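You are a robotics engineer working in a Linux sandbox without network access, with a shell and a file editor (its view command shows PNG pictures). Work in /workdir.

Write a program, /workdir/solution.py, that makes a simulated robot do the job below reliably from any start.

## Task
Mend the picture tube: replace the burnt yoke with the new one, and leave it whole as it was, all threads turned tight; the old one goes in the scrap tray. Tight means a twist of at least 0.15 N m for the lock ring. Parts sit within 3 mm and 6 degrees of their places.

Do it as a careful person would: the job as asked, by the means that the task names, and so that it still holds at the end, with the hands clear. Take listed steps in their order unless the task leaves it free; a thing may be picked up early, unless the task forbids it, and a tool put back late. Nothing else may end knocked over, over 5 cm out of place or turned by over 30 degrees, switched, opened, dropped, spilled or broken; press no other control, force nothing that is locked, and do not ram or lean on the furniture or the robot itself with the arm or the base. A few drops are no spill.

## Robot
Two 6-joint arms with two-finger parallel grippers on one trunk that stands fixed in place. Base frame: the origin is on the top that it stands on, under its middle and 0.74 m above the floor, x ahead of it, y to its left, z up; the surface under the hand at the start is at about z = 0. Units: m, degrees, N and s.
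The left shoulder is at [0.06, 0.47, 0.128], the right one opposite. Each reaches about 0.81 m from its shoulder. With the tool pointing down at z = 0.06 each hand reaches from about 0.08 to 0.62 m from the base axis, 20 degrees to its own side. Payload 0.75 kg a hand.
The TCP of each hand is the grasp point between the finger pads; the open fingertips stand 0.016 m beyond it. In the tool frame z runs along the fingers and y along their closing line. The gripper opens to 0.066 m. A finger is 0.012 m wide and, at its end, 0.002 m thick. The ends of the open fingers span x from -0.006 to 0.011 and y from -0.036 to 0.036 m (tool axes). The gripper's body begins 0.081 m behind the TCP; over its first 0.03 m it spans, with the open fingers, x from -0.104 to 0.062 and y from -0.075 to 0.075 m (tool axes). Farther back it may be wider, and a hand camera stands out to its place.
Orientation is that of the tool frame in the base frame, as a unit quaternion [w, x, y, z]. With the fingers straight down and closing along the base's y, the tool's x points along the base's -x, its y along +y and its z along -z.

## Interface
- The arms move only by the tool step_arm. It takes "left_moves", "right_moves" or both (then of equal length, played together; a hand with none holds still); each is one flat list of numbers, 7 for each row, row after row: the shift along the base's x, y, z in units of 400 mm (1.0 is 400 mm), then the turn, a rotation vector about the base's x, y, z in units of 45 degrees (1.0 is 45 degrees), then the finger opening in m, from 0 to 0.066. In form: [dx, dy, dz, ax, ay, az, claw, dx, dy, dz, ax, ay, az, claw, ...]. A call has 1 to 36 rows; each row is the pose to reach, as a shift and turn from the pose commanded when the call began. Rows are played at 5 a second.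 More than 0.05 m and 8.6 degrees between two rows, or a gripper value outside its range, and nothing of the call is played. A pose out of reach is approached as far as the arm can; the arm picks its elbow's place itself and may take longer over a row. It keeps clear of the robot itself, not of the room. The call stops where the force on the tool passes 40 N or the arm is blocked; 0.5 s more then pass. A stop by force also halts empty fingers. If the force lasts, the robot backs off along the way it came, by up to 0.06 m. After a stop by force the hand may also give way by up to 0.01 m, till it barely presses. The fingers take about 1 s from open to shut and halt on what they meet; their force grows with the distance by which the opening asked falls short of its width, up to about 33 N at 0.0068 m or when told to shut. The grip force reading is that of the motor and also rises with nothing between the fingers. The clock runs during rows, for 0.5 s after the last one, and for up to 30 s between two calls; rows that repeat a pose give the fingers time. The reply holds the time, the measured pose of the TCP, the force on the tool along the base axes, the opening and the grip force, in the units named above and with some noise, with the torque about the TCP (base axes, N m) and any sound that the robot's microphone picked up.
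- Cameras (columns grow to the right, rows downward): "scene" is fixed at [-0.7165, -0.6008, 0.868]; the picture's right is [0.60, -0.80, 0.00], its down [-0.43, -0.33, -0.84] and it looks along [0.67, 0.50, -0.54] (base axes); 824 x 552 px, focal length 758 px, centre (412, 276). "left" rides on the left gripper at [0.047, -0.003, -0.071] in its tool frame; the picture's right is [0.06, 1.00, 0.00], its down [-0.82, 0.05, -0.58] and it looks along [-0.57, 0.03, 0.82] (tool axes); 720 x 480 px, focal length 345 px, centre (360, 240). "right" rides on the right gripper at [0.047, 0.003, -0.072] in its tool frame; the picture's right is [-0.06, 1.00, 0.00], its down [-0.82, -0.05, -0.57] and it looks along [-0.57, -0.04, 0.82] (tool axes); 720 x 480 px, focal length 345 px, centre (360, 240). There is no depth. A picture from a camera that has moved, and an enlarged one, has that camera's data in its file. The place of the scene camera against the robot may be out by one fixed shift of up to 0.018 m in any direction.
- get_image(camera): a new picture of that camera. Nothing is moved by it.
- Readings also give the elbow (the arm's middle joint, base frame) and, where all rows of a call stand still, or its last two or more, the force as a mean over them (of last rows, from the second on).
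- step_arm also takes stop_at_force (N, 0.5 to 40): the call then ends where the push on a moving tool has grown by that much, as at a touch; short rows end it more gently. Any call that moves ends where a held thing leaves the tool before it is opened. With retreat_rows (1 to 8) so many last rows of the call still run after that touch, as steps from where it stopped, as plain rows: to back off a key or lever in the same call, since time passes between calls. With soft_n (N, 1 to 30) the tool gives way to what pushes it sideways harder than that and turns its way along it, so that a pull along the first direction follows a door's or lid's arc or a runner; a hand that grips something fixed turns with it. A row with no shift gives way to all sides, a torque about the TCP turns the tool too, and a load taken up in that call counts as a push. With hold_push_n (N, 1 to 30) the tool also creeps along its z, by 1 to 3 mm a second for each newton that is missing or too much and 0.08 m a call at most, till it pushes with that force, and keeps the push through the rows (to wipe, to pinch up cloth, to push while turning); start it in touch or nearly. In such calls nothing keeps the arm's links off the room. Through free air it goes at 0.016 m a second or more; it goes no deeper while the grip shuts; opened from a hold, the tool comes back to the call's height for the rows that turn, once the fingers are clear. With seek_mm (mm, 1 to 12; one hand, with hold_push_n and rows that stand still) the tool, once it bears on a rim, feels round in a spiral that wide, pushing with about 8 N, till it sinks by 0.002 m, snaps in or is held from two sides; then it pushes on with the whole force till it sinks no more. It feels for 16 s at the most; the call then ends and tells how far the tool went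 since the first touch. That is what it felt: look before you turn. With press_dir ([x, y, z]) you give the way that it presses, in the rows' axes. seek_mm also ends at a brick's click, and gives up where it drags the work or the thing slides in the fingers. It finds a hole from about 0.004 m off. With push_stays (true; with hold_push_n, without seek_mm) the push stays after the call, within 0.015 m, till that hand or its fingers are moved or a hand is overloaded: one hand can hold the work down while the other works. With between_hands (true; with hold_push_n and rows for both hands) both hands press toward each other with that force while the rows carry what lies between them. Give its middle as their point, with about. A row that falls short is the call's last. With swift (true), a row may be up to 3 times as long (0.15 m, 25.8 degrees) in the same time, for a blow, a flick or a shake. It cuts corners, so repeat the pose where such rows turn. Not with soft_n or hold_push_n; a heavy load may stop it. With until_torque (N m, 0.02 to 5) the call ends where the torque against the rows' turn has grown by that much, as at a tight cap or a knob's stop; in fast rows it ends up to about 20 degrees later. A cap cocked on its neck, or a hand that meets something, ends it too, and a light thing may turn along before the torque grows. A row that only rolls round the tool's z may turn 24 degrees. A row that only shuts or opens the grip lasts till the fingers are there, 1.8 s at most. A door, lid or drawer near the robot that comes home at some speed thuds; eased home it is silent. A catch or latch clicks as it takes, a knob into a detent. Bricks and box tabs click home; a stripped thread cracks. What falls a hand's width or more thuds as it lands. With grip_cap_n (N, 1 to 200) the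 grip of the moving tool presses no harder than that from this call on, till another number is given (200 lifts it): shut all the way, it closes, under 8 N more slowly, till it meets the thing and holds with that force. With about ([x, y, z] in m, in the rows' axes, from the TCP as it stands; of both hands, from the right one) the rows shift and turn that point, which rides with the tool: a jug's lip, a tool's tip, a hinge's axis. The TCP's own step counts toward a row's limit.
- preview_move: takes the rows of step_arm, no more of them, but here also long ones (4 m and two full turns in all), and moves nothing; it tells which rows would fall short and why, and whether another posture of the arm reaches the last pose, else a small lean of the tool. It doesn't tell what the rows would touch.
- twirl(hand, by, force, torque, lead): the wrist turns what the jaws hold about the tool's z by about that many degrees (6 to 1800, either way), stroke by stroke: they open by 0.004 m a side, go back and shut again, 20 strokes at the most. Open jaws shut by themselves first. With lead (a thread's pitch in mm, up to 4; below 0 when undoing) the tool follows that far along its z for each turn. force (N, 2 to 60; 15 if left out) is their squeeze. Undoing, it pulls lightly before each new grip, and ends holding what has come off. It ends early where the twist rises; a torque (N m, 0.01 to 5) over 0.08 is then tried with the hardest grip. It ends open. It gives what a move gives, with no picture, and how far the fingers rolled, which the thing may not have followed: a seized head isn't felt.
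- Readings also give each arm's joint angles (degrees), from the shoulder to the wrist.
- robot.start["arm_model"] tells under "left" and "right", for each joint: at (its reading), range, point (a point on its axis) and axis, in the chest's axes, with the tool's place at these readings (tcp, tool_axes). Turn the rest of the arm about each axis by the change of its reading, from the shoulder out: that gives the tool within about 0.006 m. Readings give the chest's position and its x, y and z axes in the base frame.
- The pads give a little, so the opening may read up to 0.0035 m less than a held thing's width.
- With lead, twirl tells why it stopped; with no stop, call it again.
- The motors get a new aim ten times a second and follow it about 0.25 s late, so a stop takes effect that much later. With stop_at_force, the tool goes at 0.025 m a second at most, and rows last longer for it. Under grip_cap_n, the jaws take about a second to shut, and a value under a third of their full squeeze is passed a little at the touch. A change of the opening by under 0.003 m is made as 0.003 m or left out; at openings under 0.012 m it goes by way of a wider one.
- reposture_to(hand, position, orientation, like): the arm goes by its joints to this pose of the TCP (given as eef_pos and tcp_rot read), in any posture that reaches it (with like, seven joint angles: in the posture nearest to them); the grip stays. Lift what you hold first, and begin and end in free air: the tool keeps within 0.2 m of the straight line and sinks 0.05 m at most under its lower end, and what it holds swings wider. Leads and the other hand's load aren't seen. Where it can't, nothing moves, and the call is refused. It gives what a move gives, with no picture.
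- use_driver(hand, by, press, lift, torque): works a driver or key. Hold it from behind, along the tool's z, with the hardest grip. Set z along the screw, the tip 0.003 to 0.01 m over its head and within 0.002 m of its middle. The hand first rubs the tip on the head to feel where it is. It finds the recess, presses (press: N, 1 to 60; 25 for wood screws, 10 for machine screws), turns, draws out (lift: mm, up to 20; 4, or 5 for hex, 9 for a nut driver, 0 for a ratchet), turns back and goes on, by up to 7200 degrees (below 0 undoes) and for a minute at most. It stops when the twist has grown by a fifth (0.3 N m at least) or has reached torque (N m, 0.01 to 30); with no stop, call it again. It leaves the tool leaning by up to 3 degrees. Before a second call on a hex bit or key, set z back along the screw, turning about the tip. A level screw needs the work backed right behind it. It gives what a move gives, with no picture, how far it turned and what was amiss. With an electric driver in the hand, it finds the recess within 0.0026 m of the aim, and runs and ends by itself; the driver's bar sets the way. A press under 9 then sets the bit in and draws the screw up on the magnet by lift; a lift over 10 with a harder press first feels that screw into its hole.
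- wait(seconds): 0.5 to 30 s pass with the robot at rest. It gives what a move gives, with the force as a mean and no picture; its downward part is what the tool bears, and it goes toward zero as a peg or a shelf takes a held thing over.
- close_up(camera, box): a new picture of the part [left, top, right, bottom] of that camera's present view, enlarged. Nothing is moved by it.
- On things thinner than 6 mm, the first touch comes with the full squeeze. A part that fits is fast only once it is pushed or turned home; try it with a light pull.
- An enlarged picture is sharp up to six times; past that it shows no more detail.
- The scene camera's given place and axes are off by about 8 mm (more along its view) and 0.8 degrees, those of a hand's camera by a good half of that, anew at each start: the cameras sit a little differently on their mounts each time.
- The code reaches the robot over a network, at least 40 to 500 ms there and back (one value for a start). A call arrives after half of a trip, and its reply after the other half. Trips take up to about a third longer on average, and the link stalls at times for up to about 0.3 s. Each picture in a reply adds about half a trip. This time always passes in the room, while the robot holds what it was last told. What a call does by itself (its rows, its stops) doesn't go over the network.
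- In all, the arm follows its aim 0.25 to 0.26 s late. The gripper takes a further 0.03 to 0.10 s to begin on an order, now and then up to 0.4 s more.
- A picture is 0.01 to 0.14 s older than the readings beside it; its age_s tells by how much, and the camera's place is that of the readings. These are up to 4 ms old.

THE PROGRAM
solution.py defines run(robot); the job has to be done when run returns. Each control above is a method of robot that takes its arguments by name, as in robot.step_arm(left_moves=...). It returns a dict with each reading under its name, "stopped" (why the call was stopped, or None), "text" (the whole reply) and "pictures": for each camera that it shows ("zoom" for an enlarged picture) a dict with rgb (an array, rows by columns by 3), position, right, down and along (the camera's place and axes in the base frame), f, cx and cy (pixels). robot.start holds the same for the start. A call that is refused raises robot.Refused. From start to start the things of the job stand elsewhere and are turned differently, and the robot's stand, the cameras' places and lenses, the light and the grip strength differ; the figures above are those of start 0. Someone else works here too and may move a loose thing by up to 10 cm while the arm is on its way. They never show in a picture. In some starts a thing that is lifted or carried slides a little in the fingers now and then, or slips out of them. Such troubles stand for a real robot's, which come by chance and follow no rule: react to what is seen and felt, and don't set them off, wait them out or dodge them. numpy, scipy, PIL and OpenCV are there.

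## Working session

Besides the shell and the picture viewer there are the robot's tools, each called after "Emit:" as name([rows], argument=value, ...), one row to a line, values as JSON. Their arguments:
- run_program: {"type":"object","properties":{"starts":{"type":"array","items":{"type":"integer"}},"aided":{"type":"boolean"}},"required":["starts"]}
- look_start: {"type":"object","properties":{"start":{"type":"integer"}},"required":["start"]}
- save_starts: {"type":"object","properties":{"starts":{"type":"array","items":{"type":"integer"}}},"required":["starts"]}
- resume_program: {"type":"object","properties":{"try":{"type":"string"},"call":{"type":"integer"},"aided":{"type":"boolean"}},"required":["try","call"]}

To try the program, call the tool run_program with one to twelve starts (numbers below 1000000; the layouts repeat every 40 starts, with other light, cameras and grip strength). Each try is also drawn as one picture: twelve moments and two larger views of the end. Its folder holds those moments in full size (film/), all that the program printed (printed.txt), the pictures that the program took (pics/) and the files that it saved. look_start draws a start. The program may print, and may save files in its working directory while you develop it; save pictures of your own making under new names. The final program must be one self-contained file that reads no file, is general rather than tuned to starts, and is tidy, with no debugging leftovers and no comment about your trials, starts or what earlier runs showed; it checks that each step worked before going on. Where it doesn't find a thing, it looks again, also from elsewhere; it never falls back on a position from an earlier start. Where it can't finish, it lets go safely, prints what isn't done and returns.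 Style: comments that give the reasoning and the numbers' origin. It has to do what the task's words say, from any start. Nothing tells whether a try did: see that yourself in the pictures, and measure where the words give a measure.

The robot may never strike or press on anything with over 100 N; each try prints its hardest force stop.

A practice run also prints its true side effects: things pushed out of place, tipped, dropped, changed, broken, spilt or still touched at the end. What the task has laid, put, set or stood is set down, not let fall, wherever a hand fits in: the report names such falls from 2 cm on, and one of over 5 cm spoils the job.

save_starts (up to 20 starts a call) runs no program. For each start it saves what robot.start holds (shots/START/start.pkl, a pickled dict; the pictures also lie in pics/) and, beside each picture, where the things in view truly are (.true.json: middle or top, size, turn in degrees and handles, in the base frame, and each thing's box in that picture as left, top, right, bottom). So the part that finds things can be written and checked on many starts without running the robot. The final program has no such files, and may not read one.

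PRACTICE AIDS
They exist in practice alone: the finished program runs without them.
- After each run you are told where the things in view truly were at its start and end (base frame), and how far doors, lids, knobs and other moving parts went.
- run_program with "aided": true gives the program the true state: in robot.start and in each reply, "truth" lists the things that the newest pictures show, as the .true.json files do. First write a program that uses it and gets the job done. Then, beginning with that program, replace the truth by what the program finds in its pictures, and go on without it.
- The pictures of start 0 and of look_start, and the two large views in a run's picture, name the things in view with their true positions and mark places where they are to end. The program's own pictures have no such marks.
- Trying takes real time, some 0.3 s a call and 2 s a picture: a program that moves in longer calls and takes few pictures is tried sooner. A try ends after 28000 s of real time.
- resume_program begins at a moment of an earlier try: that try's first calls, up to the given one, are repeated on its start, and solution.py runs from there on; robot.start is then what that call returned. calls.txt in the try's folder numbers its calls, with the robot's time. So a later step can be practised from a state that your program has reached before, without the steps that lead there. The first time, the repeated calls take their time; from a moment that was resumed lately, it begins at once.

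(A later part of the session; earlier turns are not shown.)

```bash
cd /workdir; cat src/p5_table.py; sed -n 1,330p src/p6_job.py
```

```text
# ---------------------------------------------------------------- the table

CELL = 4 * MM
TALLEST = 0.27  # the leaflet's height, which is taken for anything unknown

# The trunk and its post, and the base of an arm about its shoulder's axis.
TRUNK = [drum(50, 0, 100), drum(45, 0, 1000) - [0.03, 0, 0]]
ARM_BASE = [drum(100, 0, 30), drum(80, 0, 220)]  # with the 20 mm by which the robot holds the hand off


def hand_points(opening):
    """Points on the hand's underside, in the tool frame: the fingers, the camera, and the body with its bracket."""
    camera = [[80, y, -55] for y in (-25, 0, 25)]
    body = [[x, y, -81] for x in np.linspace(-120, 62, 8) for y in np.linspace(-75, 75, 7)]
    return np.vstack(both_fingers(FINGER_TIP + FINGER, opening) + [np.array(camera + body) * MM])


OPEN_HAND = hand_points(WIDE_OPEN)


def clears_table(T):
    """With the tool at T, are the corner of its body and its camera above the table?"""
    return apply(T, np.array([[-104, 0, -81], [80, 0, -55]]) * MM)[:, 2].min() > 0


def arm_points(arm, T):
    """Points under the open hand, the wrist and the forearm, with the tool at T."""
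    elbow, wrist = arm.elbow_and_wrist(T)
    spine = np.vstack([np.linspace(apply(T, [0, 0, -0.15]), wrist, 2), np.linspace(wrist, elbow, 8)[1:6]])
    return np.vstack([apply(T, OPEN_HAND), np.reshape(spine[:, None] + disc(35, -40, 6), (-1, 3))])


def grown(tops, mm):
    """A relief in which everything is so much wider and higher."""
    size = 2 * round(mm * MM / CELL) + 1
    tops = cv2.dilate(tops, cv2.getStructuringElement(cv2.MORPH_ELLIPSE, (size, size)))
    return tops + (tops > 0) * mm * MM


class Table:
    """A map of where the table has been seen bare."""

    def __init__(self):
        self.origin = np.array([-0.2, -0.9])
        ij = np.moveaxis(np.indices((250, 450)), 0, -1)
        self.cells = np.dstack([self.origin + ij * CELL, np.zeros(ij.shape[:2])])
        self.votes = np.zeros(ij.shape[:2])  # views that show a cell bare, less those that show it covered

    def index(self, points):
        return np.clip(np.round((points[..., :2] - self.origin) / CELL).astype(np.int32), 0, np.array(self.votes.shape) - 1)

    def at(self, values, points):
        ij = self.index(points)
        return values[ij[..., 0], ij[..., 1]]

    def room(self, taken=False):
        """For each cell, the distance to the nearest that is taken or not known to be bare. Specks do not count."""
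        bare = cv2.medianBlur((self.votes > 0).astype(np.uint8), 3) * np.logical_not(taken)
        return cv2.distanceTransform(bare, cv2.DIST_L2, 5) * CELL

    def add(self, view, tube):
        """Count a view's votes. What is known to be bare, and the strip round the stand, show it the table's colour."""
        strip = apply(tube, np.vstack([screen_outline(100 + mm, 85 + mm, 8, 0) for mm in (12, 24)]))
        mask = bare_table(view, np.vstack([strip, self.cells[::3, ::3][self.room()[::3, ::3] > 0.02]]))
        if mask.any():
            pixels = view.project(self.cells)
            seen = view.inside(pixels) & (view.pick(view.silhouette(view.cover, 4), pixels) == 0)
            seen &= norm(self.cells - view.pose[:3, 3], axis=-1) < 0.7
            self.votes += np.where(view.pick(mask, pixels), 1, -1) * seen

    def near(self, place, mm):
        return norm(self.cells[..., :2] - place[:2], axis=-1) < mm * MM

    def relief(self, things):
        """For each cell, the height of the highest of these convex solids over it."""
        tops = np.zeros(self.votes.shape)
        for points in things:
            under = np.zeros(tops.shape, np.uint8)
            cv2.fillConvexPoly(under, cv2.convexHull(self.index(points)[:, ::-1].astype(np.int32)), 1)
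            faces = ConvexHull(np.vstack([points, points * [1, 1, 0] - [0, 0, MM]]), qhull_options='QJ').equations
            faces = faces[faces[:, 2] > 0.3]
            roof = np.min(-(self.cells[under > 0] @ faces[:, :3].T + faces[:, 3]) / faces[:, 2], axis=1, initial=points[:, 2].max())
            tops[under > 0] = np.maximum(tops[under > 0], roof)
        return tops


class Surroundings:
    """What the hand has to keep clear of: the known solids, and whatever else is not bare table."""

    def __init__(self, table, things):
        self.table = table
        tops = table.relief(things)
        self.room = table.room(tops > 0)
        self.known = {mm: grown(tops, mm) for mm in (0, 6, 12, 20)}
        # The map shows a thing larger than it is, by the table that it hides and its shadow.
        self.unknown = TALLEST * ((table.room() == 0) & (grown(tops, 30) == 0))
        self.all = np.maximum(self.known[20], grown(self.unknown, 8))

    def floor(self, T, points):
        """How high the tool must be near pose T for these points, given in its frame, to pass over everything."""
        points = apply(T, points)
        return T[2, 3] + np.max(self.table.at(self.all, points) - points[:, 2])

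    def hides(self, eye, place):
        sight = np.linspace(eye, place + [0, 0, 0.02], 30)
        return np.any(self.table.at(self.known[0], sight) > sight[:, 2])

    def crowding(self, points):
        """How hemmed in these points are: 0 with room all round, about 1 with 6 mm to spare, over 8 if they would touch."""
        inside = {mm: self.table.at(tops, points) > np.maximum(points[:, 2], 0) for mm, tops in self.known.items()}
        near = sum(weight * inside[mm].any() for mm, weight in ((0, 8), (6, 1), (12, 0.4), (20, 0.1))) + 0.2 * inside[0].sum()
        # Most unknown things are low, so they matter most under the lowest points.
        return near + 3.5 * np.average(self.table.at(self.unknown, points) > 0, weights=1 / (np.abs(points[:, 2]) + 0.02))


# ---------------------------------------------------------------- the job

ABOVE_NECK = NECK_TOP + 8  # mm: a part's foot at this height is clear of the pins
THREAD_START = 157         # mm: the lock ring's foot rests here before it is screwed down
STROKE = 300               # degrees: most of the wrist's roll, and whole flats of the lock ring
TIGHT = 0.3                # N m as read: twice what is asked, as up to 0.05 of it is the wrist's own friction
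CARRY = 55                 # mm: a carried part's foot clears the tallest loose part
MOST_STEPS = 55            # the job takes 13; a slip adds 2, and standing a tumbled part up again 2 to 6
LEANS = (-55, -42, -25, -12, 0, 12, 25, 35, 45, 58)

# The tool's pose in the part's frame, the least and most opening (mm) to be expected, and whether the part
# can be fitted from this grip. The pads give, so the opening reads up to 3.5 mm less than the width.
Grip = namedtuple('Grip', 'pose least most plain')


def plain_grip(part, height, width, heading):
    """From straight above. The pads' middle is 3 mm off the wrist's axis, about which the lock ring turns."""
    ahead = 0 if part is LOCK_RING else 3
    return Grip(upright(yaw=heading) @ hand(np.array([ahead, 0, height + TIPS]) * MM, 0), width - 5, width + 3, True)


def leaning_grips(part, pose):
    """For a part that has tumbled or lies in a cramped place. The fingers close level, and the hand leans about that line."""
    height, width, headings, aside = part.waists[-1 if tilt_of(pose) > 140 else 0]
    lines = np.array([pose[:3, :3] @ toward(heading + 90) for heading in headings])
    slopes = np.abs(lines[:, 2])
    for x, y, _ in lines[slopes < slopes.min() + 0.1]:
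        waist = upright(apply(pose, [0, 0, height * MM]), np.degrees(np.arctan2(-x, y)))
        for lean in LEANS:
            T = waist @ frame([-np.sign(lean) * aside * MM, 0, 0]) @ leaning(lean) @ frame(np.array([-3, 0, 7 - TIPS]) * MM)  # 7 mm up the pads
            T = raised(T, max(0, 2.5 - (apply(T, FINGER_TIP[:3] * np.array(MM))[:, 2].min() - lowest(part, pose)) / MM))
            if clears_table(raised(T, -lowest(part, pose) / MM)):
                # A tab or the terminal block may come between the fingers as well.
                yield Grip(inv(pose) @ T, width - 6, width + 14, False)


def stances(part, held):
    """The ways in which a part that is held so can be put down at the origin."""
    if lean_of(inv(held)) < 15:
        return [np.eye(4)]
    poses = [resting(part, leaning(lean) @ held) for lean in LEANS]
    return [pose for pose in poses if clears_table(pose @ inv(held))]


def askew(pose):
    """What speaks against letting go of a part that is tilted so. From beyond 85 degrees it may fall on its head."""
    return tilt_of(pose) / 60 + (tilt_of(pose) > 85)


def is_upright(pose):
    return tilt_of(pose) < 0.1


class Job:
    def __init__(self, robot):
        self.arms = [Arm(robot, side) for side in ('right', 'left')]
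        self.table = Table()
        self.worker = self.arm = self.arms[0]  # the arm that works on the tube, and the one that is out now
        self.stack = list(OLD_STACK)           # what is on the tube, from the bottom up
        self.unsure = set()                    # those of them that have not been seen to sit right
        self.poses = {}                        # where the things on the table were last seen
        self.part = None                       # the part being handled
        self.attempt, self.failures = None, []  # the tool's pose for taking it or putting it down, and those that went wrong
        self.lost = None                       # its last known pose, while it has to be looked for
        self.scrapped = False
        self.wrong_way_up = False              # the lock ring on the neck has been felt to be upside down

    # -------- getting about

    def known_solids(self, arm, without):
        """The robot's own body, the tube (its stand's plate comes last), and the things on the table."""
        things = TRUNK + [points + each.shoulder * [1, 1, 0] for each in self.arms for points in ARM_BASE]
        things += [apply(pose, points) for part, pose in self.poses.items() if part is not without
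                   for points in (TRAY_SHELL if part is TRAY else solids(part.model, np.eye(4)))]
        return things if arm.tube is None else things + solids(tube_model(self.stack), arm.tube)[::-1]

    def surroundings(self, arm, without=None):
        return Surroundings(self.table, self.known_solids(arm, without))

    def masked(self, arm, view, part):
        """A view without the known things that could be taken for this part. It may lie on the stand's plate or in the tray."""
        things = self.known_solids(arm, without=TRAY if part is BURNT_YOKE else part)[:-1]
        return view.behind(points for points in things if points[:, 2].max() < TALLEST)

    def go(self, arm, T):
        """The empty hand travels high. A part is carried low, so that it does not fall far if it slips.

        But it is never lowered over the tube's stand: the funnel would fling it across the table.
        """
        around, points = self.surroundings(arm), hand_points(arm.opening)
        high = not arm.load and norm(gap(T, arm.pose)[:2]) > 0.03
        if arm.load:
            points = np.vstack([points, apply(arm.held, drum(arm.load.radius, 0, arm.load.height, sides=12))])

        def floor(P):
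            if not arm.load:
                return around.floor(P, points)
            over_stand = np.all(np.abs(apply(inv(arm.tube), P[:3, 3])[:2]) < [0.11, 0.095])
            return max(around.floor(P, points), (ABOVE_NECK * MM + arm.held[2, 3]) * over_stand)

        arm.travel(T, floor, TRAVEL_Z if high else 0)

    def rest(self, arm):
        self.go(arm, hand(arm.around(0.24, 0, TRAVEL_Z), 0))

    def use(self, arm):
        """Only one arm is out at a time, so that they never meet."""
        if arm is not self.arm:
            self.rest(self.arm)
            self.arm = arm
        return arm

    def reaches_neck(self, arm):
        """Can this arm lift a yoke clear of the neck?"""
        return arm.ceiling(arm.polar(arm.tube[:3, 3])[0] + 0.02) > (ABOVE_NECK + 4 + NEW_YOKE.grips[0][0] + TIPS) * MM

    def overreach(self, arm, place):
        """By how much a place on the table is too far for the hand to point straight down there."""
        return max(0, arm.polar(place)[0] - FARTHEST, BACKMOST - place[0])

    def arm_for(self, place):
        """The arm that is best placed to go there, or None if even a leaning hand falls short."""
        arm = min(self.arms, key=lambda arm: (self.overreach(arm, place), arm is not self.arm))
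        return arm if self.overreach(arm, place) < 0.06 else None

    # -------- looking round

    def look_round(self, arm, direction):
        """Six views from above, which together show the table all round this side of the arm."""
        for roll in np.arange(-150, 151, 60) * (1 if arm.roll < 0 else -1):
            self.go(arm, hand(arm.around(0.27, direction, TRAVEL_Z), direction - roll))
            yield arm.look()

    def inward(self, arm):
        """The direction from an arm's shoulder to the work in front of the robot."""
        return -50 * np.sign(arm.shoulder[1])

    def get_bearings(self, arm):
        """Find the tube and calibrate the arm on it. Returns the views taken for that."""
        views, matches = [], []
        self.use(arm)
        for direction in self.inward(arm) * np.array([1, 1.5, 0]):
            views += self.look_round(arm, direction)
            arm.find_fingers(views[-6:])
            matches = [match for match in (search_tube(arm.place(view)) for view in views) if match]
            log('tube in', [round(m.share, 2) for m in matches])  #DEV
            if matches:
                break
        else:
            raise Trouble('the picture tube is not to be seen')
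        miss = arm.calibrate(matches)
        # Near views from several sides tell the joints' offsets apart. They stay above the tube's own ground,
        # or as near to it as the arm gets.
        direction = arm.polar(arm.tube[:3, 3])[1]
        for roll, z in ((-80, 0.26), (0, 0.25), (80, 0.26), (0, 0.33)):
            place = arm.tube[:3, 3] - 0.04 * toward(direction - roll)
            while arm.ceiling(arm.polar(place)[0]) < z:
                place -= 0.01 * toward(direction)
            dx, dy, _ = arm.tube[:3, 3] - place
            self.go(arm, hand(place + [0, 0, z], np.degrees(np.arctan2(dy, dx))))
            views.append(arm.look())
            match = Match(views[-1], TUBE.model, arm.tube, 5, 1.5, narrowing(views[-1], raised(arm.tube, 100), 8))
            match = match if match.share > 0.7 else search_tube(views[-1])
            log('near', match and round(match.share, 2))  #DEV
            if match:
                matches.append(match)
                miss = arm.calibrate(matches)
        if len(matches) < 3 or miss > 1:
            raise Trouble(f'the {arm.side} camera gives no clear view of the tube')
        arm.agree_on(self.arms[0].tube)
        self.rest(arm)
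        return [arm.place(view) for view in views]

    def survey(self):
        for arm in self.arms:
            self.rest(arm)
        views = [view for arm in self.arms for view in self.get_bearings(arm)]
        for _ in range(2):  # the second round spreads from what the first has found
            for view in views:
                self.table.add(view, self.arms[0].tube)
        for part in (NEW_YOKE, TRAY):
            match = next((match for view in views for match in self.search_table(view, part) if match.share > 0.75), None)
            self.poses[part] = level(match.pose) if match else self.find(part, self.arms)
            note('survey', part, self.poses[part])  #DEV
        # From now on the new yoke is known by its pose, and its place is bare once it has been taken.
        self.table.votes[self.table.near(self.poses[NEW_YOKE][:3, 3], NEW_YOKE.radius + 20)] = 1
        self.worker = min(self.arms, key=lambda arm: (not self.reaches_neck(arm), arm.polar(self.poses[NEW_YOKE][:3, 3])[0]))

    def search_table(self, view, part, around=None, radius=0.45):
        """Matches of a part on the table. The leaflet's drawings of it have no bare table round them."""
        matches = search(view, part, view.pose[:3, 3] if around is None else around, radius)
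        room = self.table.room()
        return [match for match in matches
                if np.mean(self.table.at(room, apply(match.pose, disc(part.radius + 30, 0))) > 0) > 0.15]

    def find(self, part, arms):
        """Look for a thing all over the table, and return its pose."""
        studied = []
        for share in (1, 0, 1.6):
            for arm in arms:
                pose = self.pick_out(arm, part, self.look_round(self.use(arm), share * self.inward(arm)), studied)
                if pose is not None:
                    return pose
        raise Trouble(f'the {part.name} is not to be found')

    def pick_out(self, arm, part, views, studied):
        """A thing's pose, if these views show it standing on the table, or else a patch of its colour turns out to be it."""
        around, patches = self.surroundings(arm), []
        for view in views:
            view = self.masked(arm, view, part)
            match = best_of(self.search_table(view, part))
            if match and match.share > 0.75 and self.table.at(around.known[0], match.pose[:3, 3]) == 0:
                # From afar, a part that leans on something looks upright too, and a mug's rim like the lock ring.
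                pose = level(match.pose) if part is TRAY else self.study(part, match.pose[:3, 3])
                if pose is not None:
                    return pose
            if part is not TRAY:
                patches += [(score, place) for score, place in likely_places(view, part.patch, 0.004, view.pose[:3, 3], 0.45)
                            if self.arm_for(place)]

        def promise(patch):
            # Where the table was covered from the start, it is more likely something else, or a drawing.
            score, place = patch
            near = place + disc(20, 0, 12)
            return score - 0.6 * np.mean((self.table.at(self.table.votes, near) < 0) & (self.table.at(around.known[0], near) == 0))

        most = len(studied) + 3
        for score, place in sorted(patches, key=promise, reverse=True):
            if promise((score, place)) > 0.25 and len(studied) < most and all(norm(place - other) > 0.04 for other in studied):
                studied.append(place)
                log('    patch %.2f %.2f' % (score, promise((score, place))), (place * 1e3).round())  #DEV
                pose = self.study(part, place)
                if pose is not None:
                    return pose
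        return None

    def study(self, part, place):
        """Look at a place closely from two sides. Returns the pose of the part if it is there, however it lies."""
        arm = self.arm_for(place)
        if arm is None:
            return None
        around, options, views = self.surroundings(arm), [], []
        for heading in range(0, 360, 30):
            for back in (0.02, 0.08, 0.14, 0.2):
                T = hand(place - back * toward(heading) + [0, 0, 0.085], heading)
                T = at_height(T, max(T[2, 3], around.floor(T, OPEN_HAND)))
                eye = (T @ arm.mount)[:3, 3]
                if arm.reaches(T) and arm.polar(T[:3, 3])[0] > 0.19:
                    options.append((norm(eye - place) + 0.3 * around.hides(eye, place) + self.failures_near(T), heading, T))
        if len(options) < 2:
            return None
        first = min(options, key=lambda option: option[0])
        second = min(options, key=lambda option: option[0] - 0.003 * min(abs(wrap(option[1] - first[1])), 90))
        self.use(arm)
        for _, _, self.attempt in (first, second):
            self.go(arm, self.attempt)
            views.append(self.masked(arm, arm.look(), part) if place[2] < 0.1 else arm.look())
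        self.attempt = None
        pose = search_lying(views, part, place)
        # A ring's outline tells its tilt only roughly.
        if pose is None or tilt_of(pose) > (20 if part in REVERSIBLE else 7):
            return pose
        match = best_of(filter(None, (match_standing(view, part, level(pose), 4) for view in views)))
        return level(match.pose) if match and match.share > 0.75 else pose

    def see_tube(self, arm, view, unsure=None, beyond_mm=0):
        """Correct where this arm has the tube, by a view from where it is about to work, if it is out by so much."""
        neck = np.array([0, 0, 0.17])
        for mm in (3, 10):
            match = Match(view, tube_model(self.stack, unsure), arm.tube, mm, (0.3, 0.3, 1), narrowing(view, raised(arm.tube, 150), mm),
                          pivot=apply(arm.tube, neck))
            log('    tube %.2f' % match.share, match.hits, mmdeg(gap(match.pose @ frame(neck), arm.tube @ frame(neck))))  #DEV
            if match.share > 0.6:
                if norm(apply(match.pose, neck) - apply(arm.tube, neck)) > beyond_mm * MM:
                    arm.tube = upright(apply(match.pose, neck) - neck, yaw_of(match.pose))
                return

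    def see_top(self, arm, view, part):
        """The pose of a part on the neck, on top of what is under it, or None if it is not there."""
        self.see_tube(arm, view, part)
        heights = (part.seat, THREAD_START) if part is LOCK_RING else (part.seat,)
        if part is not BOARD:
            view = view.behind(solids(neck_above(part.seat + part.height + 2), arm.tube))
        matches = (match_standing(view, part, raised(arm.tube, z), 2) for z in heights)
        match = best_of(match for match in matches
                        if match and shows_turn(match, part) and norm(gap(match.pose, arm.tube)[:2]) < 2.5 * MM)
        log('    top', part.name, match and ('%.2f' % match.share, match.hits, mmdeg(gap(match.pose, raised(arm.tube, part.seat)))))  #DEV
        return match and upright([*arm.tube[:2, 3], match.pose[2, 3]], yaw_of(match.pose))

    def see_loose(self, view, part):
        """The pose of a thing on the table: where it was last, or up to 10 cm away if someone has moved it."""
        if not is_upright(self.poses[part]):
            match = best_of(match_lying(view, part, self.poses[part], mm, 3) for mm in (0, 12))
            log('    lying', part.name, '%.2f' % match.share, match.hits, mmdeg(gap(match.pose, self.poses[part])))  #DEV
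            if match.share < 0.5:
                return None
            self.poses[part] = match.pose
            return match.pose
        match = match_standing(view, part, self.poses[part])
        match = match or best_of(self.search_table(view, part, self.poses[part][:3, 3], 0.13))
        log('    loose', part.name, match and ('%.2f' % match.share, match.hits, mmdeg(gap(match.pose, self.poses[part]))))  #DEV
        if match:
            # Of the turns that look alike, keep the one nearest to the last.
            last = yaw_of(self.poses[part])
            turned = wrap(yaw_of(match.pose) - last, part.symmetry) * shows_turn(match, part)
            self.poses[part] = upright(match.pose[:3, 3], last + turned)
        return match and self.poses[part]

    def see_load(self, arm):
        """Look how the part sits in the fingers. Returns the view, with the part as something in the way."""
        view, part = arm.look(), arm.load
        pivot = apply(arm.pose, [0, 0, TIPS * MM])
        T = arm.pose @ arm.held
        model = part.model if lean_of(inv(arm.held)) < 15 else facing(view, part, T)
        # The second fit allows for a slide of a few millimetres. It has to be clearly the better one.
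        match, slid = (Match(view, model, T, mm, deg, narrowing(view, T, mm), pivot) for mm, deg in ((2, 1), (5, 5)))
        if slid.share > 0.7 and slid.hits.sum() > 1.15 * match.hits.sum():
            match = slid
        log('    load', part.name, '%.2f' % match.share, match.hits, match.tried, mmdeg(gap(match.pose, T)), 'SLID' * (match is slid))  #DEV
        if match.share > 0.5:
            arm.held = inv(arm.pose) @ match.pose
        return view.behind(solids(part.model, arm.pose @ arm.held))

    # -------- room for the hand

    def failures_near(self, T):
        return sum(norm(gap(T, failed) / [0.03, 0.03, 0.03, 25, 25, 25]) < 1 for failed in self.failures)
```

```bash
cd /workdir; sed -n 331,600p src/p6_job.py
```

```text
    def drawback(self, arm, around, T):
        """What speaks against working with the tool at T, to which it comes along the fingers or from above."""
        poses = T, drawn_back(T, CARRY), raised(T, CARRY)
        if not all(arm.reaches(P) for P in poses):
            return np.inf
        # A leaning hand is placed less exactly. On the neck there is room all round.
        crowding = max(around.crowding(arm_points(arm, P)) for P in poses[:2]) if around else 0
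        return crowding * (1 + lean_of(T) / 15) + 2 * self.failures_near(T)

    def best_grip(self, arm, part, pose):
        """The grip with the most room and the least roll, from which the part can be fitted, or else be stood up."""
        around = None if part in self.stack else self.surroundings(arm, without=part)

        def cost(grip):
            T = pose @ grip.pose
            if grip.plain:
                detour = 2 * (part not in (BURNT_YOKE, LOCK_RING) and abs(arm.roll_for(arm.tube @ grip.pose)) > 150)
            else:
                detour = 1.5 + 1.5 * min(map(askew, stances(part, inv(grip.pose))))
            return self.drawback(arm, around, T) + detour + abs(arm.roll_for(T)) / 1800

        options = [(cost(grip) + 0.7 * rank, grip) for rank, (height, width, headings) in enumerate(part.grips)
                   for grip in (plain_grip(part, height, width, heading) for heading in headings) if is_upright(pose)]
        if around and all(cost > 1.5 for cost, _ in options):
            options += [(cost(grip), grip) for grip in leaning_grips(part, pose)]
        least, grip = min(options, key=lambda option: option[0])
        log('    grip', part.name, 'cost %.2f' % least, 'w', grip.least, 'heading %.0f' % heading_of(pose @ grip.pose), *([] if grip.plain else ['LEAN %.0f' % np.degrees(np.arcsin(-(pose @ grip.pose)[2, 0])), 'tilt %.0f' % tilt_of(pose)]))  #DEV
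        if least == np.inf:
            raise Trouble(f'the {part.name} is out of reach')
        return grip

    def best_turn(self, arm, around, place):
        """The pose in which to put the held part down at a place, as upright as may be, and what speaks against it."""
        ways = stances(arm.load, arm.held)
        least = min(map(askew, ways))

        def cost(pose):
            T = pose @ inv(arm.held)
            # With the wrist 45 degrees off its middle, the grip from the opposite side is within its range too.
            # A hand leans best at a right angle to the arm.
            roll = abs(abs(arm.roll_for(T)) - 45 - lean_of(T))
            return self.drawback(arm, around, T) + 2.5 * (askew(pose) - least) + roll / 1800

        pose = min((upright(place, yaw) @ way for way in ways for yaw in ANY_HEADING), key=cost)
        return cost(pose), pose

    def free_spot(self, arm, users):
        """A pose for the held part on bare table, which all the given arms reach."""
        cells, around = self.table.cells, self.surroundings(arm)
        fits = around.room > (arm.load.radius + 8) * MM
        for part, pose in self.poses.items():
            if part is not TRAY:
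                fits &= ~self.table.near(pose[:3, 3], part.radius + 55)  # room for the open fingers
        # Room counts up to what the hand's body needs; beyond that, nearness to the tube.
        score = np.minimum(around.room, 0.07 + 0.001 * lean_of(inv(arm.held))) - 0.15 * norm(cells - arm.tube[:3, 3], axis=-1)
        # A part that slips over the funnel is flung on the way it was going, so there should be table beyond the place.
        outward = cells - arm.tube[:3, 3]
        outward /= norm(outward, axis=-1, keepdims=True) + MM
        score -= 0.015 * sum(self.table.at(self.table.votes, cells + metres * outward) <= 0 for metres in (0.08, 0.14, 0.2))
        for user in users:
            # Not behind the shoulder: the arm would have to pass the trunk. Rather not close to it either.
            ahead, radius = cells[..., 0] - user.shoulder[0], norm(cells[..., :2] - user.shoulder[:2], axis=-1)
            fits &= (radius > 0.19) & (radius < (FARTHEST - 0.005 if len(users) > 1 else 0.45)) & (ahead > -0.08 * radius)
            score -= 0.4 * np.maximum(0.26 - radius, 0)
        score[~fits] = -np.inf
        options = [(np.inf, None)]
        while len(options) < 10 and score.max() > -np.inf and options[-1][0] > 0.2:
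            place = cells[np.unravel_index(score.argmax(), score.shape)]
            options.append(self.best_turn(arm, around, place))
            score[self.table.near(place, 15 + 5 * len(options))] = -np.inf
        log('    spot', ['%.0f %.0f c%.2f' % (*p[:2, 3] * 1e3, c) for c, p in options[1:]])  #DEV
        cost, pose = min(options, key=lambda option: option[0])
        if cost > 7:
            raise Trouble(f'there is no free place for the {arm.load.name}')
        return pose

    # -------- taking

    def height_of_load(self, arm):
        """Of the held part's foot above the tube's, in mm."""
        return ((arm.pose @ arm.held)[2, 3] - arm.tube[2, 3]) / MM

    def inspect(self, arm, part, heading):
        """Look down on the tube from just above it. Returns the pose of this part on the neck, or None."""
        for turned in (0, 60):
            roll = wrap(arm.polar(arm.tube[:3, 3])[1] - heading)
            T = hand(apply(arm.tube, [0, 0, (ABOVE_NECK + 12 + TIPS) * MM]), heading + turned * np.sign(roll))
            if arm.reaches(T):
                self.go(arm, T)
                pose = self.see_top(arm, arm.look(), part)
                if pose is not None:
                    return pose
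        return None

    def close_on(self, arm, part, pose, grip):
        """Shut the fingers on a part in this pose, and feel that it is as wide as it should be."""
        arm.grip(0)
        if arm.opening / MM > grip.least + 6:
            arm.pause()  # the gripper is sometimes late
        if not grip.least < arm.opening / MM < grip.most:
            log('    width', arm.opening, grip.least)  #DEV
            raise Mishap(f'the fingers missed the {part.name}')
        arm.load, arm.held, arm.width = part, inv(arm.pose) @ pose, arm.opening
        arm.held[1, 3] = 0  # the fingers centre it between them
        self.attempt = None
        note('gripped', part, pose, arm)  #DEV

    def take_from_tube(self, arm, part):
        pose = raised(arm.tube, part.seat)
        pose = self.inspect(arm, part, heading_of(pose @ self.best_grip(arm, part, pose).pose))
        if pose is None:
            raise Mishap(f'the {part.name} is not to be seen on the neck')
        self.unsure.add(part)
        if part is LOCK_RING:
            self.unscrew(arm, pose)
        else:
            grip = self.best_grip(arm, part, pose)
            self.attempt = T = pose @ grip.pose
            self.go(arm, at_height(T, arm.pose[2, 3]))
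            arm.line(T)
            arm.settle(T)
            self.close_on(arm, part, pose, grip)
        if part is BOARD and not self.follows(arm, 38):
            raise Mishap('the neck board does not come off')
        if arm.feel(raised(arm.pose, ABOVE_NECK + 4 - self.height_of_load(arm)), 12) > 4:
            raise Mishap(f'the {part.name} sticks on the neck')
        self.stack.remove(part)
        if part is LOCK_RING and self.wrong_way_up:
            arm.held, self.wrong_way_up = turned_over(part, arm.held), False

    def take_from_table(self, arm, part):
        """Pick up a loose part. Returns the grip."""
        def stays(within_mm):
            before = self.poses[part]
            if self.see_loose(arm.look(), part) is None:
                raise Mishap(f'the {part.name} is not where it was')
            moved = gap(self.poses[part], before)
            return norm(moved[:3]) < within_mm * MM and norm(moved[3:]) < 15

        def tool(back_mm=0):
            return drawn_back(self.poses[part] @ grip.pose, back_mm)

        for _ in range(4):
            grip = self.best_grip(arm, part, self.poses[part])
            self.attempt = tool()
            self.go(arm, tool(CARRY))
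            # Look from above, and again with the fingers round the part: it may be moved at any time.
            if stays(15):
                arm.settle(tool(CARRY - 5), 3)
                arm.line(tool())
                if stays(4):
                    arm.settle(tool())
                    self.close_on(arm, part, self.poses[part], grip)
                    del self.poses[part]
                    arm.line(raised(arm.pose, CARRY))
                    return grip
                arm.line(drawn_back(arm.pose, 30))
        raise Mishap(f'the {part.name} does not stay put')

    def follows(self, arm, most_n):
        """Aim above the held part, higher each time (some 4 N a millimetre), until it comes along or the pull is so hard."""
        start = arm.pose
        for mm in range(3, 22, 3):
            arm.line(raised(start, mm), 3, learn=False)
            log('    pull', mm, mmdeg(gap(arm.pose, start)), 'F', arm.force, 'w %.1f' % (arm.opening * 1e3))  #DEV
            if arm.pose[2, 3] - start[2, 3] > 2.5 * MM:
                return True
            if -arm.force[2] > most_n:
                break
        return False

    # -------- the lock ring

    def grip_lock_ring(self, arm, pose, roll):
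        """Take the lock ring, which has this pose on the neck, by the flats for which the wrist's roll is nearest to this."""
        # One height of grip serves over the 4 mm that the ring travels.
        middle = upright(apply(arm.tube, [0, 0, (LOCK_RING.seat + THREAD_START) / 2 * MM]), yaw_of(pose))
        height, width, headings = LOCK_RING.grips[0]
        grip = min((plain_grip(LOCK_RING, height, width, heading) for heading in headings),
                   key=lambda grip: abs(arm.roll_for(middle @ grip.pose) - roll))
        T = middle @ grip.pose
        arm.grip(0.05)
        arm.spin(arm.roll - arm.roll_for(T))
        arm.line(T)
        arm.settle(T)
        self.close_on(arm, LOCK_RING, middle, grip)

    def unscrew(self, arm, pose):
        """Turn the lock ring back stroke by stroke, until it follows a light pull. Its thread has three turns."""
        for _ in range(8):
            self.grip_lock_ring(arm, pose, STROKE / 2)
            arm.line(raised(arm.pose, 1.5), learn=False)  # lean upward, so that the arm goes with the thread
            arm.spin(STROKE)
            log('    stroke', mmdeg(gap(arm.pose @ arm.held, arm.tube)), 'F', arm.force, 'M', arm.torque)  #DEV
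            if self.follows(arm, 7):
                return
            pose = level(arm.pose @ arm.held)
        raise Mishap('the lock ring does not come off')

    def tighten(self, arm, pose):
        """Screw the lock ring down stroke by stroke until its twist rises, then pull it tight slowly."""
        for _ in range(9):
            self.grip_lock_ring(arm, pose, -STROKE / 2)
            arm.line(raised(arm.pose, -2.5), learn=False)  # press, so that the thread takes
            arm.spin(-STROKE, 12, until_torque=0.12)
            log('    stroke', mmdeg(gap(arm.pose @ arm.held, arm.tube)), 'F', arm.force, 'M', arm.torque)  #DEV
            if arm.stopped:
                self.grip_lock_ring(arm, level(arm.pose @ arm.held), 0)
                twists = [0]
                while len(twists) < 25 and np.mean(twists[-2:]) < TIGHT:
                    arm.spin(-2)
                    twists.append(arm.torque[2])
                log('    twists', np.array(twists))  #DEV
                note('tight', LOCK_RING, arm.pose @ arm.held, arm)  #DEV
                # A weak grip slips before TIGHT; it will do if the twist has stayed well over what is asked.
                if np.mean(twists[-2:]) >= TIGHT or np.median(twists[-7:]) > 0.22:
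                    return self.let_go(arm)
            pose = level(arm.pose @ arm.held)
        # It has spun on the rings without taking the thread, and may have dragged them round.
        self.unsure.update(RINGS)
        self.wrong_way_up = True
        raise Mishap('the lock ring does not come tight')

    # -------- putting

    def hover(self, arm, pose):
        """Carry the held part to above this pose, and look."""
        self.attempt = pose @ inv(arm.held)
        self.go(arm, raised(self.attempt, CARRY))
        return self.see_load(arm)

    def let_go(self, arm):
        arm.relax()
        arm.grip(WIDE_OPEN)

    def set_down(self, arm, pose):
        """Lower the held part to this pose until it bears on something, let go, and see that it is there."""
        part, T = arm.load, pose @ inv(arm.held)
        early = arm.feel(raised(T, 8), 12) > 4 or arm.feel(raised(T, -8), 3) > 18
        # If it has touched early at another place too, it is the part that has slid down in the fingers.
        arm.balked = early and not arm.balked
        if arm.balked:
            self.table.votes[self.table.near(pose[:3, 3], part.radius)] = -1
            raise Mishap(f'something is in the way of the {part.name}')
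        self.poses[part] = level(arm.pose @ arm.held) if is_upright(pose) else arm.pose @ arm.held
        self.let_go(arm)
        self.attempt = None
        arm.line(drawn_back(arm.pose, 30))
        # Out of a leaning hand it topples, and has to be looked at from above.
        if lean_of(T) > 15 or not is_upright(pose) or self.see_loose(arm.look(), part) is None:
            self.lost = self.poses[part]
        note('set down', part, self.poses[part], arm)  #DEV

    def park(self, arm, users):
        pose = self.free_spot(arm, users)
        self.hover(arm, pose)
        self.set_down(arm, pose)

    def scrap(self, arm):
        for _ in range(3):
            tray = self.poses[TRAY]
            place = tray[:3, 3] * [1, 1, 0] + [0, 0, TRAY_FLOOR * MM]
            pose = self.best_turn(arm, self.surroundings(arm), place)[1]
            if self.see_loose(self.hover(arm, pose), TRAY) is None:
                self.park(arm, [arm])
                del self.poses[TRAY]
                self.poses[TRAY] = self.find(TRAY, self.arms)
                return
            if norm(gap(self.poses[TRAY], tray)[:2]) < 0.012:
                self.set_down(arm, pose)
```

```bash
cd /workdir; sed -n 601,830p src/p6_job.py; cat src/dev.py; cat src/x6.py; cat my/resume.py; cat my/ev.sh
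```

```text
                self.scrapped = self.in_tray(BURNT_YOKE)
                return
        raise Mishap('the scrap tray does not stay put')

    def in_tray(self, part):
        return part in self.poses and np.all(np.abs(apply(inv(self.poses[TRAY]) @ self.poses[part], part.middle)) < 0.04)

    def put_away(self, arm):
        """Get the held part out of the hand: to the tray, or to where the arm that needs it next can reach it."""
        if arm.load is not BURNT_YOKE:
            self.park(arm, {arm, self.worker})
        elif not self.overreach(arm, self.poses[TRAY][:3, 3]):
            self.scrap(arm)
        else:
            self.park(arm, self.arms)

    def fit(self, arm):
        """Slide the held part down the neck, make it fast, and see that it sits right."""
        part = arm.load
        turns = sorted(range(0, 360, part.symmetry), key=lambda yaw: abs(wrap(yaw)))
        yaw = next((yaw for yaw in turns if abs(arm.roll_for(arm.tube @ upright(yaw=yaw) @ inv(arm.held))) < 155), 0)

        def tool(z):
            return arm.tube @ upright([0, 0, z * MM], yaw) @ inv(arm.held)

        self.see_load(arm)  # it shows best against the bare table
        self.go(arm, tool(ABOVE_NECK + 8))
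        # The part hides the neck now, so this view is less exact than the last one with an empty hand.
        self.see_tube(arm, self.see_load(arm), beyond_mm=2.5)
        if lean_of(tool(0)) > 8:
            raise Mishap(f'the {part.name} has tilted in the fingers')
        arm.line(tool(ABOVE_NECK), 8)
        arm.settle(tool(ABOVE_NECK - 3), 0.8)
        note('over neck', part, arm.pose @ arm.held, arm)  #DEV
        rest = THREAD_START if part is LOCK_RING else part.seat
        # Short steps until the bore has passed the glass's shoulder at 170 mm, and again near the seat.
        for z, step_mm in ((max(165, rest + 4), 4), (rest + 4, 10), (rest - 3, 3)):
            if self.height_of_load(arm) > z + 2 and arm.feel(tool(z), step_mm) > 2 and self.height_of_load(arm) > rest + 3:
                raise Mishap(f'the {part.name} does not go onto the neck')
        self.stack.append(part)
        self.unsure.add(part)
        if part is BOARD:
            self.push_home(arm)
        felt = self.height_of_load(arm)
        self.let_go(arm)
        note('fitted', part, raised(arm.tube, part.seat), arm)  #DEV
        pose = self.inspect(arm, part, heading_of(arm.pose))
        if part is LOCK_RING and pose is not None:
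            # Upside down, after a fall, it looks the same, but sinks to its seat without taking the thread.
            log('    lock ring felt %.1f seen %.1f' % (felt, gap(pose, arm.tube)[2] / MM))  #DEV
            self.wrong_way_up = felt + gap(pose, arm.tube)[2] / MM < THREAD_START + LOCK_RING.seat
            if self.wrong_way_up:
                raise Mishap('the lock ring is upside down')
            self.tighten(arm, pose)
            pose = self.check_rings(arm)
        if not self.sits_right(arm, part, pose):
            raise Mishap(f'the {part.name} does not sit right')
        self.unsure.remove(part)

    def push_home(self, arm):
        """Aim below the board, lower each time, until it snaps onto its pins."""
        start = arm.pose
        for mm in range(3, 20, 2):
            arm.line(raised(start, -mm), 3, learn=False)
            log('    push', mm, mmdeg(gap(arm.pose, start)), 'F', arm.force, 'w %.1f' % (arm.opening * 1e3))  #DEV
            if arm.heard_a_click():
                return
        raise Mishap('the neck board does not snap home')

    def sits_right(self, arm, part, pose):
        """Well within the 3 mm and 6 degrees that the task allows. The lock ring's turn is set by its thread."""
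        if pose is None:
            return False
        off = gap(pose, raised(arm.tube, part.seat))
        return abs(off[2]) < 2 * MM and (part is LOCK_RING or abs(wrap(off[5], part.symmetry)) < 4)

    def check_rings(self, arm):
        """The lock ring's pose. It can drag the ring under it round as it comes tight, so look at that one too."""
        heading = yaw_of(arm.tube) + 90
        pose = self.inspect(arm, LOCK_RING, min(heading, heading + 180, key=lambda h: abs(arm.roll_for(hand(arm.tube[:3, 3], h)))))
        ring = RINGS[-1]
        view = arm.look().behind(solids(LOCK_RING.model, raised(arm.tube, LOCK_RING.seat)) + solids(neck_above(165), arm.tube))
        match = match_standing(view, ring, raised(arm.tube, ring.seat), 2)
        log('    under', match and ('%.2f' % match.share, match.hits, mmdeg(gap(match.pose, raised(arm.tube, ring.seat)))))  #DEV
        if match and not self.sits_right(arm, ring, match.pose):
            self.unsure.add(ring)
        return pose

    # -------- the steps

    def parts_done(self):
        """How many parts, from the bottom up, are as they are to stay."""
        right = [have is want and have not in self.unsure for have, want in zip(self.stack, NEW_STACK)]
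        return (right + [False]).index(False)

    def undone(self):
        left = [f'the {part.name} is not fitted' for part in NEW_STACK[self.parts_done():]]
        return left if self.scrapped else left + ['the burnt yoke is not in the scrap tray']

    def step(self):
        """Do the next thing that the state of the work asks for. After a mishap the same rules pick up the thread."""
        done = self.parts_done()
        if self.lost is not None:
            self.track_down(self.arm, self.part)
        elif self.arm.load:
            self.put_away(self.arm)
        elif len(self.stack) > done:
            self.part = self.stack[-1]
            # The burnt yoke goes straight to the tray if one arm reaches both.
            arm = next((arm for arm in self.arms if self.part is BURNT_YOKE and self.reaches_neck(arm)
                        and not self.overreach(arm, self.poses[TRAY][:3, 3])), self.worker)
            log('=== off', self.part.name, arm.side)  #DEV
            self.take_from_tube(self.use(arm), self.part)
            self.put_away(arm)
        else:
            self.part = NEW_STACK[done] if done < len(NEW_STACK) else BURNT_YOKE
            goal = self.poses[TRAY] if self.part is BURNT_YOKE else self.worker.tube
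            arm = min(self.arms, key=lambda arm: (self.overreach(arm, self.poses[self.part][:3, 3]),
                                                  self.overreach(arm, goal[:3, 3]) > 0, arm is not self.worker))
            log('=== on', self.part.name, arm.side)  #DEV
            grip = self.take_from_table(self.use(arm), self.part)
            if grip.plain and arm is self.worker and self.part is not BURNT_YOKE:
                self.fit(arm)
            else:
                self.put_away(arm)

    def get_clear(self):
        """After a mishap: leave a part that is on the neck there, keep hold of any other, and bring the hand up."""
        arm = self.arm
        arm.pause()
        on_neck = arm.load and norm(gap(arm.pose, arm.tube)[:2]) < 0.02 and self.height_of_load(arm) < ABOVE_NECK
        if arm.load and not arm.holds():
            # If the fingers have shut on something, it is the neck, or else the part in some other place.
            arm.load, arm.width = None if on_neck or arm.is_empty() else arm.load, arm.opening
        if arm.load in self.stack:
            arm.feel(raised(arm.pose, min(-1, arm.load.seat - self.height_of_load(arm))), 6)
            arm.load = None
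        if arm.load is None:
            if self.lost is None and self.part is not None:
                self.lost = self.poses.get(self.part, arm.pose @ arm.held)
            self.let_go(arm)
        elif on_neck:
            arm.feel(raised(arm.pose, ABOVE_NECK + 4 - self.height_of_load(arm)), 12)
        arm.line(raised(arm.pose, 20))
        arm.line(arm.aloft(arm.pose))

    def track_down(self, arm, part):
        """Find out where a part has got to: on the neck, near the hand, or elsewhere on the table."""
        log('=== track', part.name)  #DEV
        near, pose = apply(self.lost, part.middle) * [1, 1, 0], None
        if norm(near - arm.tube[:3, 3]) < 0.08 or part in self.stack:
            if part not in self.stack:
                self.stack.append(part)
            self.unsure.add(part)
            if self.inspect(arm, part, arm.polar(arm.tube[:3, 3])[1]) is None:
                self.stack.remove(part)
                pose = self.study(part, apply(arm.tube, [0, 0, 0.16]))  # it may hang askew on the pins
        self.poses.pop(part, None)
        if part not in self.stack:
            if pose is None and self.table.at(self.surroundings(arm).known[0], near) < 0.02:
                pose = self.study(part, near)
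            if pose is None:
                radius, direction = self.use(arm).polar(near)
                self.go(arm, arm.aloft(hand(arm.around(np.clip(radius - 0.08, 0.2, 0.45), direction, 0), direction)))
                pose = self.pick_out(arm, part, chain([arm.look()], self.look_round(arm, np.clip(direction, -75, 75))), [])
            if pose is None:
                pose = self.find(part, sorted(self.arms, key=lambda other: other is not arm))
            # Only for the lock ring does it matter which side is up. That is taken to be as it last was.
            up = self.lost[:3, 2] if part is LOCK_RING else [0, 0, 1]
            self.poses[part] = turned_over(part, pose) if part in REVERSIBLE and pose[:3, 2] @ up < 0 else pose
        if part is BURNT_YOKE:
            # Having dropped into the tray, it is still to be set down there, unless it lies too awkwardly to be taken.
            self.scrapped = self.in_tray(part) and (self.scrapped or not is_upright(self.poses[part]))
        note('tracked', part, self.poses.get(part), arm)  #DEV
        self.lost = None

    def work(self):
        if not restore(self):  #DEV
            self.survey()  #DEV
        #FINAL self.survey()
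        clear = True
        for _ in range(MOST_STEPS):
            checkpoint(self)  #DEV
            try:
                if not clear:
                    self.get_clear()
                    clear = True
                self.step()
            except Mishap as mishap:
                log('!!!', mishap)  #DEV
                note('mishap', self.part, None, self.arm)  #DEV
                print(f'Trying again: {mishap}.')
                if self.attempt is not None:
                    self.failures.append(self.attempt)
                self.attempt, clear = None, False
            if clear and self.lost is None and not self.undone():
                return
        raise Trouble('too much has gone wrong')

    def finish(self):
        """Leave nothing in the hand and the hands clear of the work."""
        if self.undone():
            self.get_clear()
            if self.arm.load:
                self.park(self.arm, [self.arm])
        self.rest(self.arm)


def run(robot):
    robot = Spy(robot)  #DEV
    job = JOB[0] = Job(robot)  #DEV
    #FINAL job = Job(robot)
    for stage in (job.work, job.finish):
        try:
            stage()
        except Exception as trouble:  # whatever went wrong, the hand is still to be emptied and drawn back
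            log('GIVE UP', traceback.format_exc())  #DEV
            print(f'Giving up: {trouble}.')
    print('Not done: ' + '; '.join(job.undone()) + '.' if job.undone() else 'The picture tube is mended.')


# ---- development wrapper
import pickle,time,traceback
np.set_printoptions(precision=2,suppress=True,linewidth=220,legacy='1.25')
LOG=open('log.txt','w'); PICS=[]; CALLS=[0]; VERBOSE=True; SPY=[None]
def log(*x): print('[%d]'%CALLS[0],*x,file=LOG,flush=True)
def mmdeg(g): return np.r_[g[:3]*1e3,g[3:]].round(1)
T0=time.time(); MAX_CALLS=1300; MAX_S=9500
class Halt(BaseException): pass
class Spy:
    def __init__(s,robot): s.r=robot; s.start=robot.start; s.Refused=robot.Refused; s.truth=robot.start.get('truth'); SPY[0]=s
    def __getattr__(s,name):
        def f(**kw):
            CALLS[0]+=1
            if CALLS[0]>MAX_CALLS or time.time()-T0>MAX_S: raise Halt()
            r=getattr(s.r,name)(**kw)
            if r.get('truth'): s.truth=r['truth']
            extra=[l for l in r['text'].split('\n') if l.strip() and not l.startswith(('left','right','chest','t:','stops so far'))]
            if name not in('get_image','close_up') and (extra or r['stopped']): log('   >>',name,' | '.join(extra)[:300],'|',r['stopped'] if str(r['stopped'])[:30] not in r['text'] else '')
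            return r
        return f
_look=Arm.look
def look(self,tag=''):
    v=_look(self)
    PICS.append(dict(call=CALLS[0],tag=tag,side=self.side,pose=v.pose,cover=v.cover,tool=self.pose,f=v.f,opening=self.opening,truth=self.robot.truth,joints=self.joints,tube=self.tube,load=self.load and self.load.name,held=self.held)); return v
Arm.look=look
def note(what,part,pose,arm=None):
    if part is None: return
    name=part.name.replace(' ring',' magnet ring') if part in RINGS else part.name
    t=[t for t in SPY[0].truth or [] if t['name']==name and 'centre' in t]
    log('  *',what,part.name,None if pose is None else (pose[:3,3]*1e3).round(1),None if pose is None else '%.1f'%yaw_of(pose)+' T%.0f'%tilt_of(pose)*(not is_upright(pose)),'w %.1f'%(arm.opening*1e3) if arm else '','| last truth',*([t[0]['centre'][:2],t[0]['foot_top_z'][0],t[0]['yaw'],t[0]['tilt']] if t else []))
PARTS={p.name:p for p in OLD_STACK+[NEW_YOKE,TRAY]}; PARTS[None]=None; STATES={}; RESUME=None; JOB=[None]
def nm(p): return p and p.name
def checkpoint(job):
    STATES[CALLS[0]]=dict(call=CALLS[0],arms=[{**{k:copy.deepcopy(v) for k,v in a.__dict__.items() if k not in('robot','load')},'load':nm(a.load)} for a in job.arms],worker=job.arms.index(job.worker),arm=job.arms.index(job.arm),
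        stack=[p.name for p in job.stack],unsure=[p.name for p in job.unsure],part=nm(job.part),lost=job.lost,scrapped=job.scrapped,failures=list(job.failures),wrong=job.wrong_way_up,poses={p.name:T for p,T in job.poses.items()},votes=job.table.votes.astype(np.int8))
def restore(job):
    R=RESUME
    if not R: return False
    for a,d in zip(job.arms,R['arms']): a.__dict__.update(d); a.load=PARTS[a.load]
    job.worker=job.arms[R['worker']]; job.arm=job.arms[R['arm']]; job.stack=[PARTS[n] for n in R['stack']]; job.unsure={PARTS[n] for n in R['unsure']}; job.poses={PARTS[n]:T for n,T in R['poses'].items()}
    job.part=PARTS[R['part']]; job.lost=R['lost']; job.scrapped=R['scrapped']; job.failures=R['failures']; job.wrong_way_up=R['wrong']
    job.table.votes=R['votes']*1.; CALLS[0]=R['call']; return True
_run=run
def run(robot):
    if RESUME: Arm.__init__=lambda s,r,side: s.__dict__.update(robot=r,load=None)
    try: _run(robot)
    except Halt: log('HALT'); print('HALT')
    except Exception: log('CRASH',traceback.format_exc()); print('CRASH',traceback.format_exc().split('\n')[-2])
    finally:
        job=JOB[0]
        pickle.dump(PICS,open('L.pkl','wb')); pickle.dump(job.table.votes,open('T.pkl','wb'))
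        pickle.dump(STATES,open('S.pkl','wb'))

# ---- drop cycles
import os
RNG=np.random.default_rng(int.from_bytes(os.urandom(4),'little')); DROP=[None]; MAX_CALLS=600; MAX_S=8000; MOST_STEPS=300
KEYS={(0.143,-0.3):'A',(0.046,-0.125):'A',(0.159,-0.234):'B',(0.145,-0.262):'B',(0.132,-0.274):'C',(0.138,-0.267):'C',(0.18,-0.288):'C',(0.175,-0.284):'B',(0.149,-0.305):'D',(0.227,0.232):'A',(0.273,0.251):'B',(0.257,0.324):'C'}
TYPES={'A':(6,[NEW_YOKE]),'B':(5,[BOARD]),'C':(3,[LOCK_RING,LOCK_RING,RINGS[2]]),'D':(0,[BURNT_YOKE,BURNT_YOKE,NEW_YOKE])}
X={}
def truth_of(part):
    name=part.name.replace(' ring',' magnet ring') if part in RINGS else part.name
    return next((t for t in SPY[0].truth or [] if t['name']==name and 'centre' in t),None)
_survey=Job.survey
def survey(self):
    t=truth_of(NEW_YOKE); k=min(KEYS,key=lambda k:norm(np.array(k)-t['centre'][:2])) if t else (0.143,-0.3)
    X['keep'],X['parts']=TYPES[KEYS[k]]; log('TYPE',KEYS[k]); X['last']=None; _survey(self)
Job.survey=survey
_play=Arm.play
def play(self,aims,**o):
    if DROP[0] is None or not self.load: return _play(self,aims,**o)
    p=np.array([a[:2,3] for a in aims]); d=norm(p-self.tube[:2,3],axis=1)
    ok=[i for i in range(1,min(len(aims),33)) if DROP[0][0]<=d[i]<=DROP[0][1]] or [min(len(aims)//2,32)]
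    k=int(RNG.choice(ok)); DROP[0]=None; aims=aims[:k+2]; part=self.load
    rows=[np.r_[gap(T,self.aim)/[0.4,0.4,0.4,45,45,45],0 if i<k-1 else WIDE_OPEN] for i,T in enumerate(aims)]
    log('!!! DROP',part.name,'dist %.0f'%(d[k]*1e3),'foot %.0f'%((aims[k]@self.held)[2,3]*1e3))
    self.call('step_arm',**{self.side+'_moves':np.ravel(rows).tolist()}); self.aim=self.tcp if self.stopped else aims[-1]; self.claw=WIDE_OPEN; self.load=None
    X['fresh']=True
    raise Mishap('dropped')
Arm.play=play
Job.parts_done=lambda self: min(X['keep'],len(self.stack))
Job.undone=lambda self: ['x'] if X.get('parts') else []
_step=Job.step
def step1(self):
    if self.lost is not None or self.arm.load or len(self.stack)>X['keep']: return _step(self)
    part=X['last'] or X['parts'][RNG.integers(len(X['parts']))]; X['last']=self.part=part
    if part is LOCK_RING and X.pop('fresh',0):
        t=truth_of(part)
        if t and abs(t['tilt']-90)>20 and (t['tilt']>90)!=(tilt_of(self.poses[part])>90):
            self.poses[part]=turned_over(part,self.poses[part]); log('!!! turned by truth')
    arm=min(self.arms,key=lambda arm:(self.overreach(arm,self.poses[part][:3,3]),arm is not self.worker))
    log('=== on',part.name,arm.side)
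    grip=self.take_from_table(self.use(arm),part)
    if not grip.plain: return self.put_away(arm)
    if part is LOCK_RING and truth_of(part) and truth_of(part)['tilt']>90:
        log('!!! still upside down'); arm.held=turned_over(part,arm.held); return self.put_away(arm)
    log('!!! RECOVERED',part.name); self.failures=[]
    if RNG.random()<.3 and len(set(X['parts']))>1: X['last']=None; return self.put_away(arm)
    if arm is not self.worker:
        if part is BURNT_YOKE: DROP[0]=(0,9)
        return self.park(arm,self.arms)
    yaw=next((y for y in range(0,360,30) if abs(arm.roll_for(arm.tube@upright(yaw=y)@inv(arm.held)))<155),0)
    T=arm.tube@upright([0,0,(ABOVE_NECK+8)*MM],yaw)@inv(arm.held)
    if RNG.random()<.5: DROP[0]=(.075,.14); return self.go(arm,T)
    self.go(arm,T); DROP[0]=(.06,.125); self.park(arm,self.arms if part is BURNT_YOKE else [arm])
def step(self):
    try: step1(self)
    except Mishap: raise
    except Trouble as e:
        log('!!! TROUBLE',e)
        if self.arm.load: raise
        X['parts']=[p for p in X['parts'] if p is not self.part] or ([NEW_YOKE] if self.part is not NEW_YOKE else []); X['last']=None; self.lost=None
Job.step=step
import sys,pickle,zlib,base64,os
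os.system('bash /workdir/my/build.sh '+' '.join(sys.argv[3:]))
S=pickle.load(open(sys.argv[1]+'/S.pkl','rb'))[int(sys.argv[2])]
open('/workdir/solution.py','a').write("import zlib,base64\nRESUME=pickle.loads(zlib.decompress(base64.b64decode(%r)))\n"%base64.b64encode(zlib.compress(pickle.dumps(S))))
cd /workdir; grep -E '!!!|===|\* |lying|patch|grip |spot|loose' runs/$1/log.txt | grep -v -e mishap -e '!!! dropped' | tr -s ' ' | sed 's/last truth//;s/neck board/B/;s/array//g;s/[(),]//g;s/\[ /[/g;s/ \]/]/g' | awk -F'[][]' -v a=${2:-0} -v b=${3:-9999} '$2>=a && $2<=b' | cut -c1-${W:-140}
```

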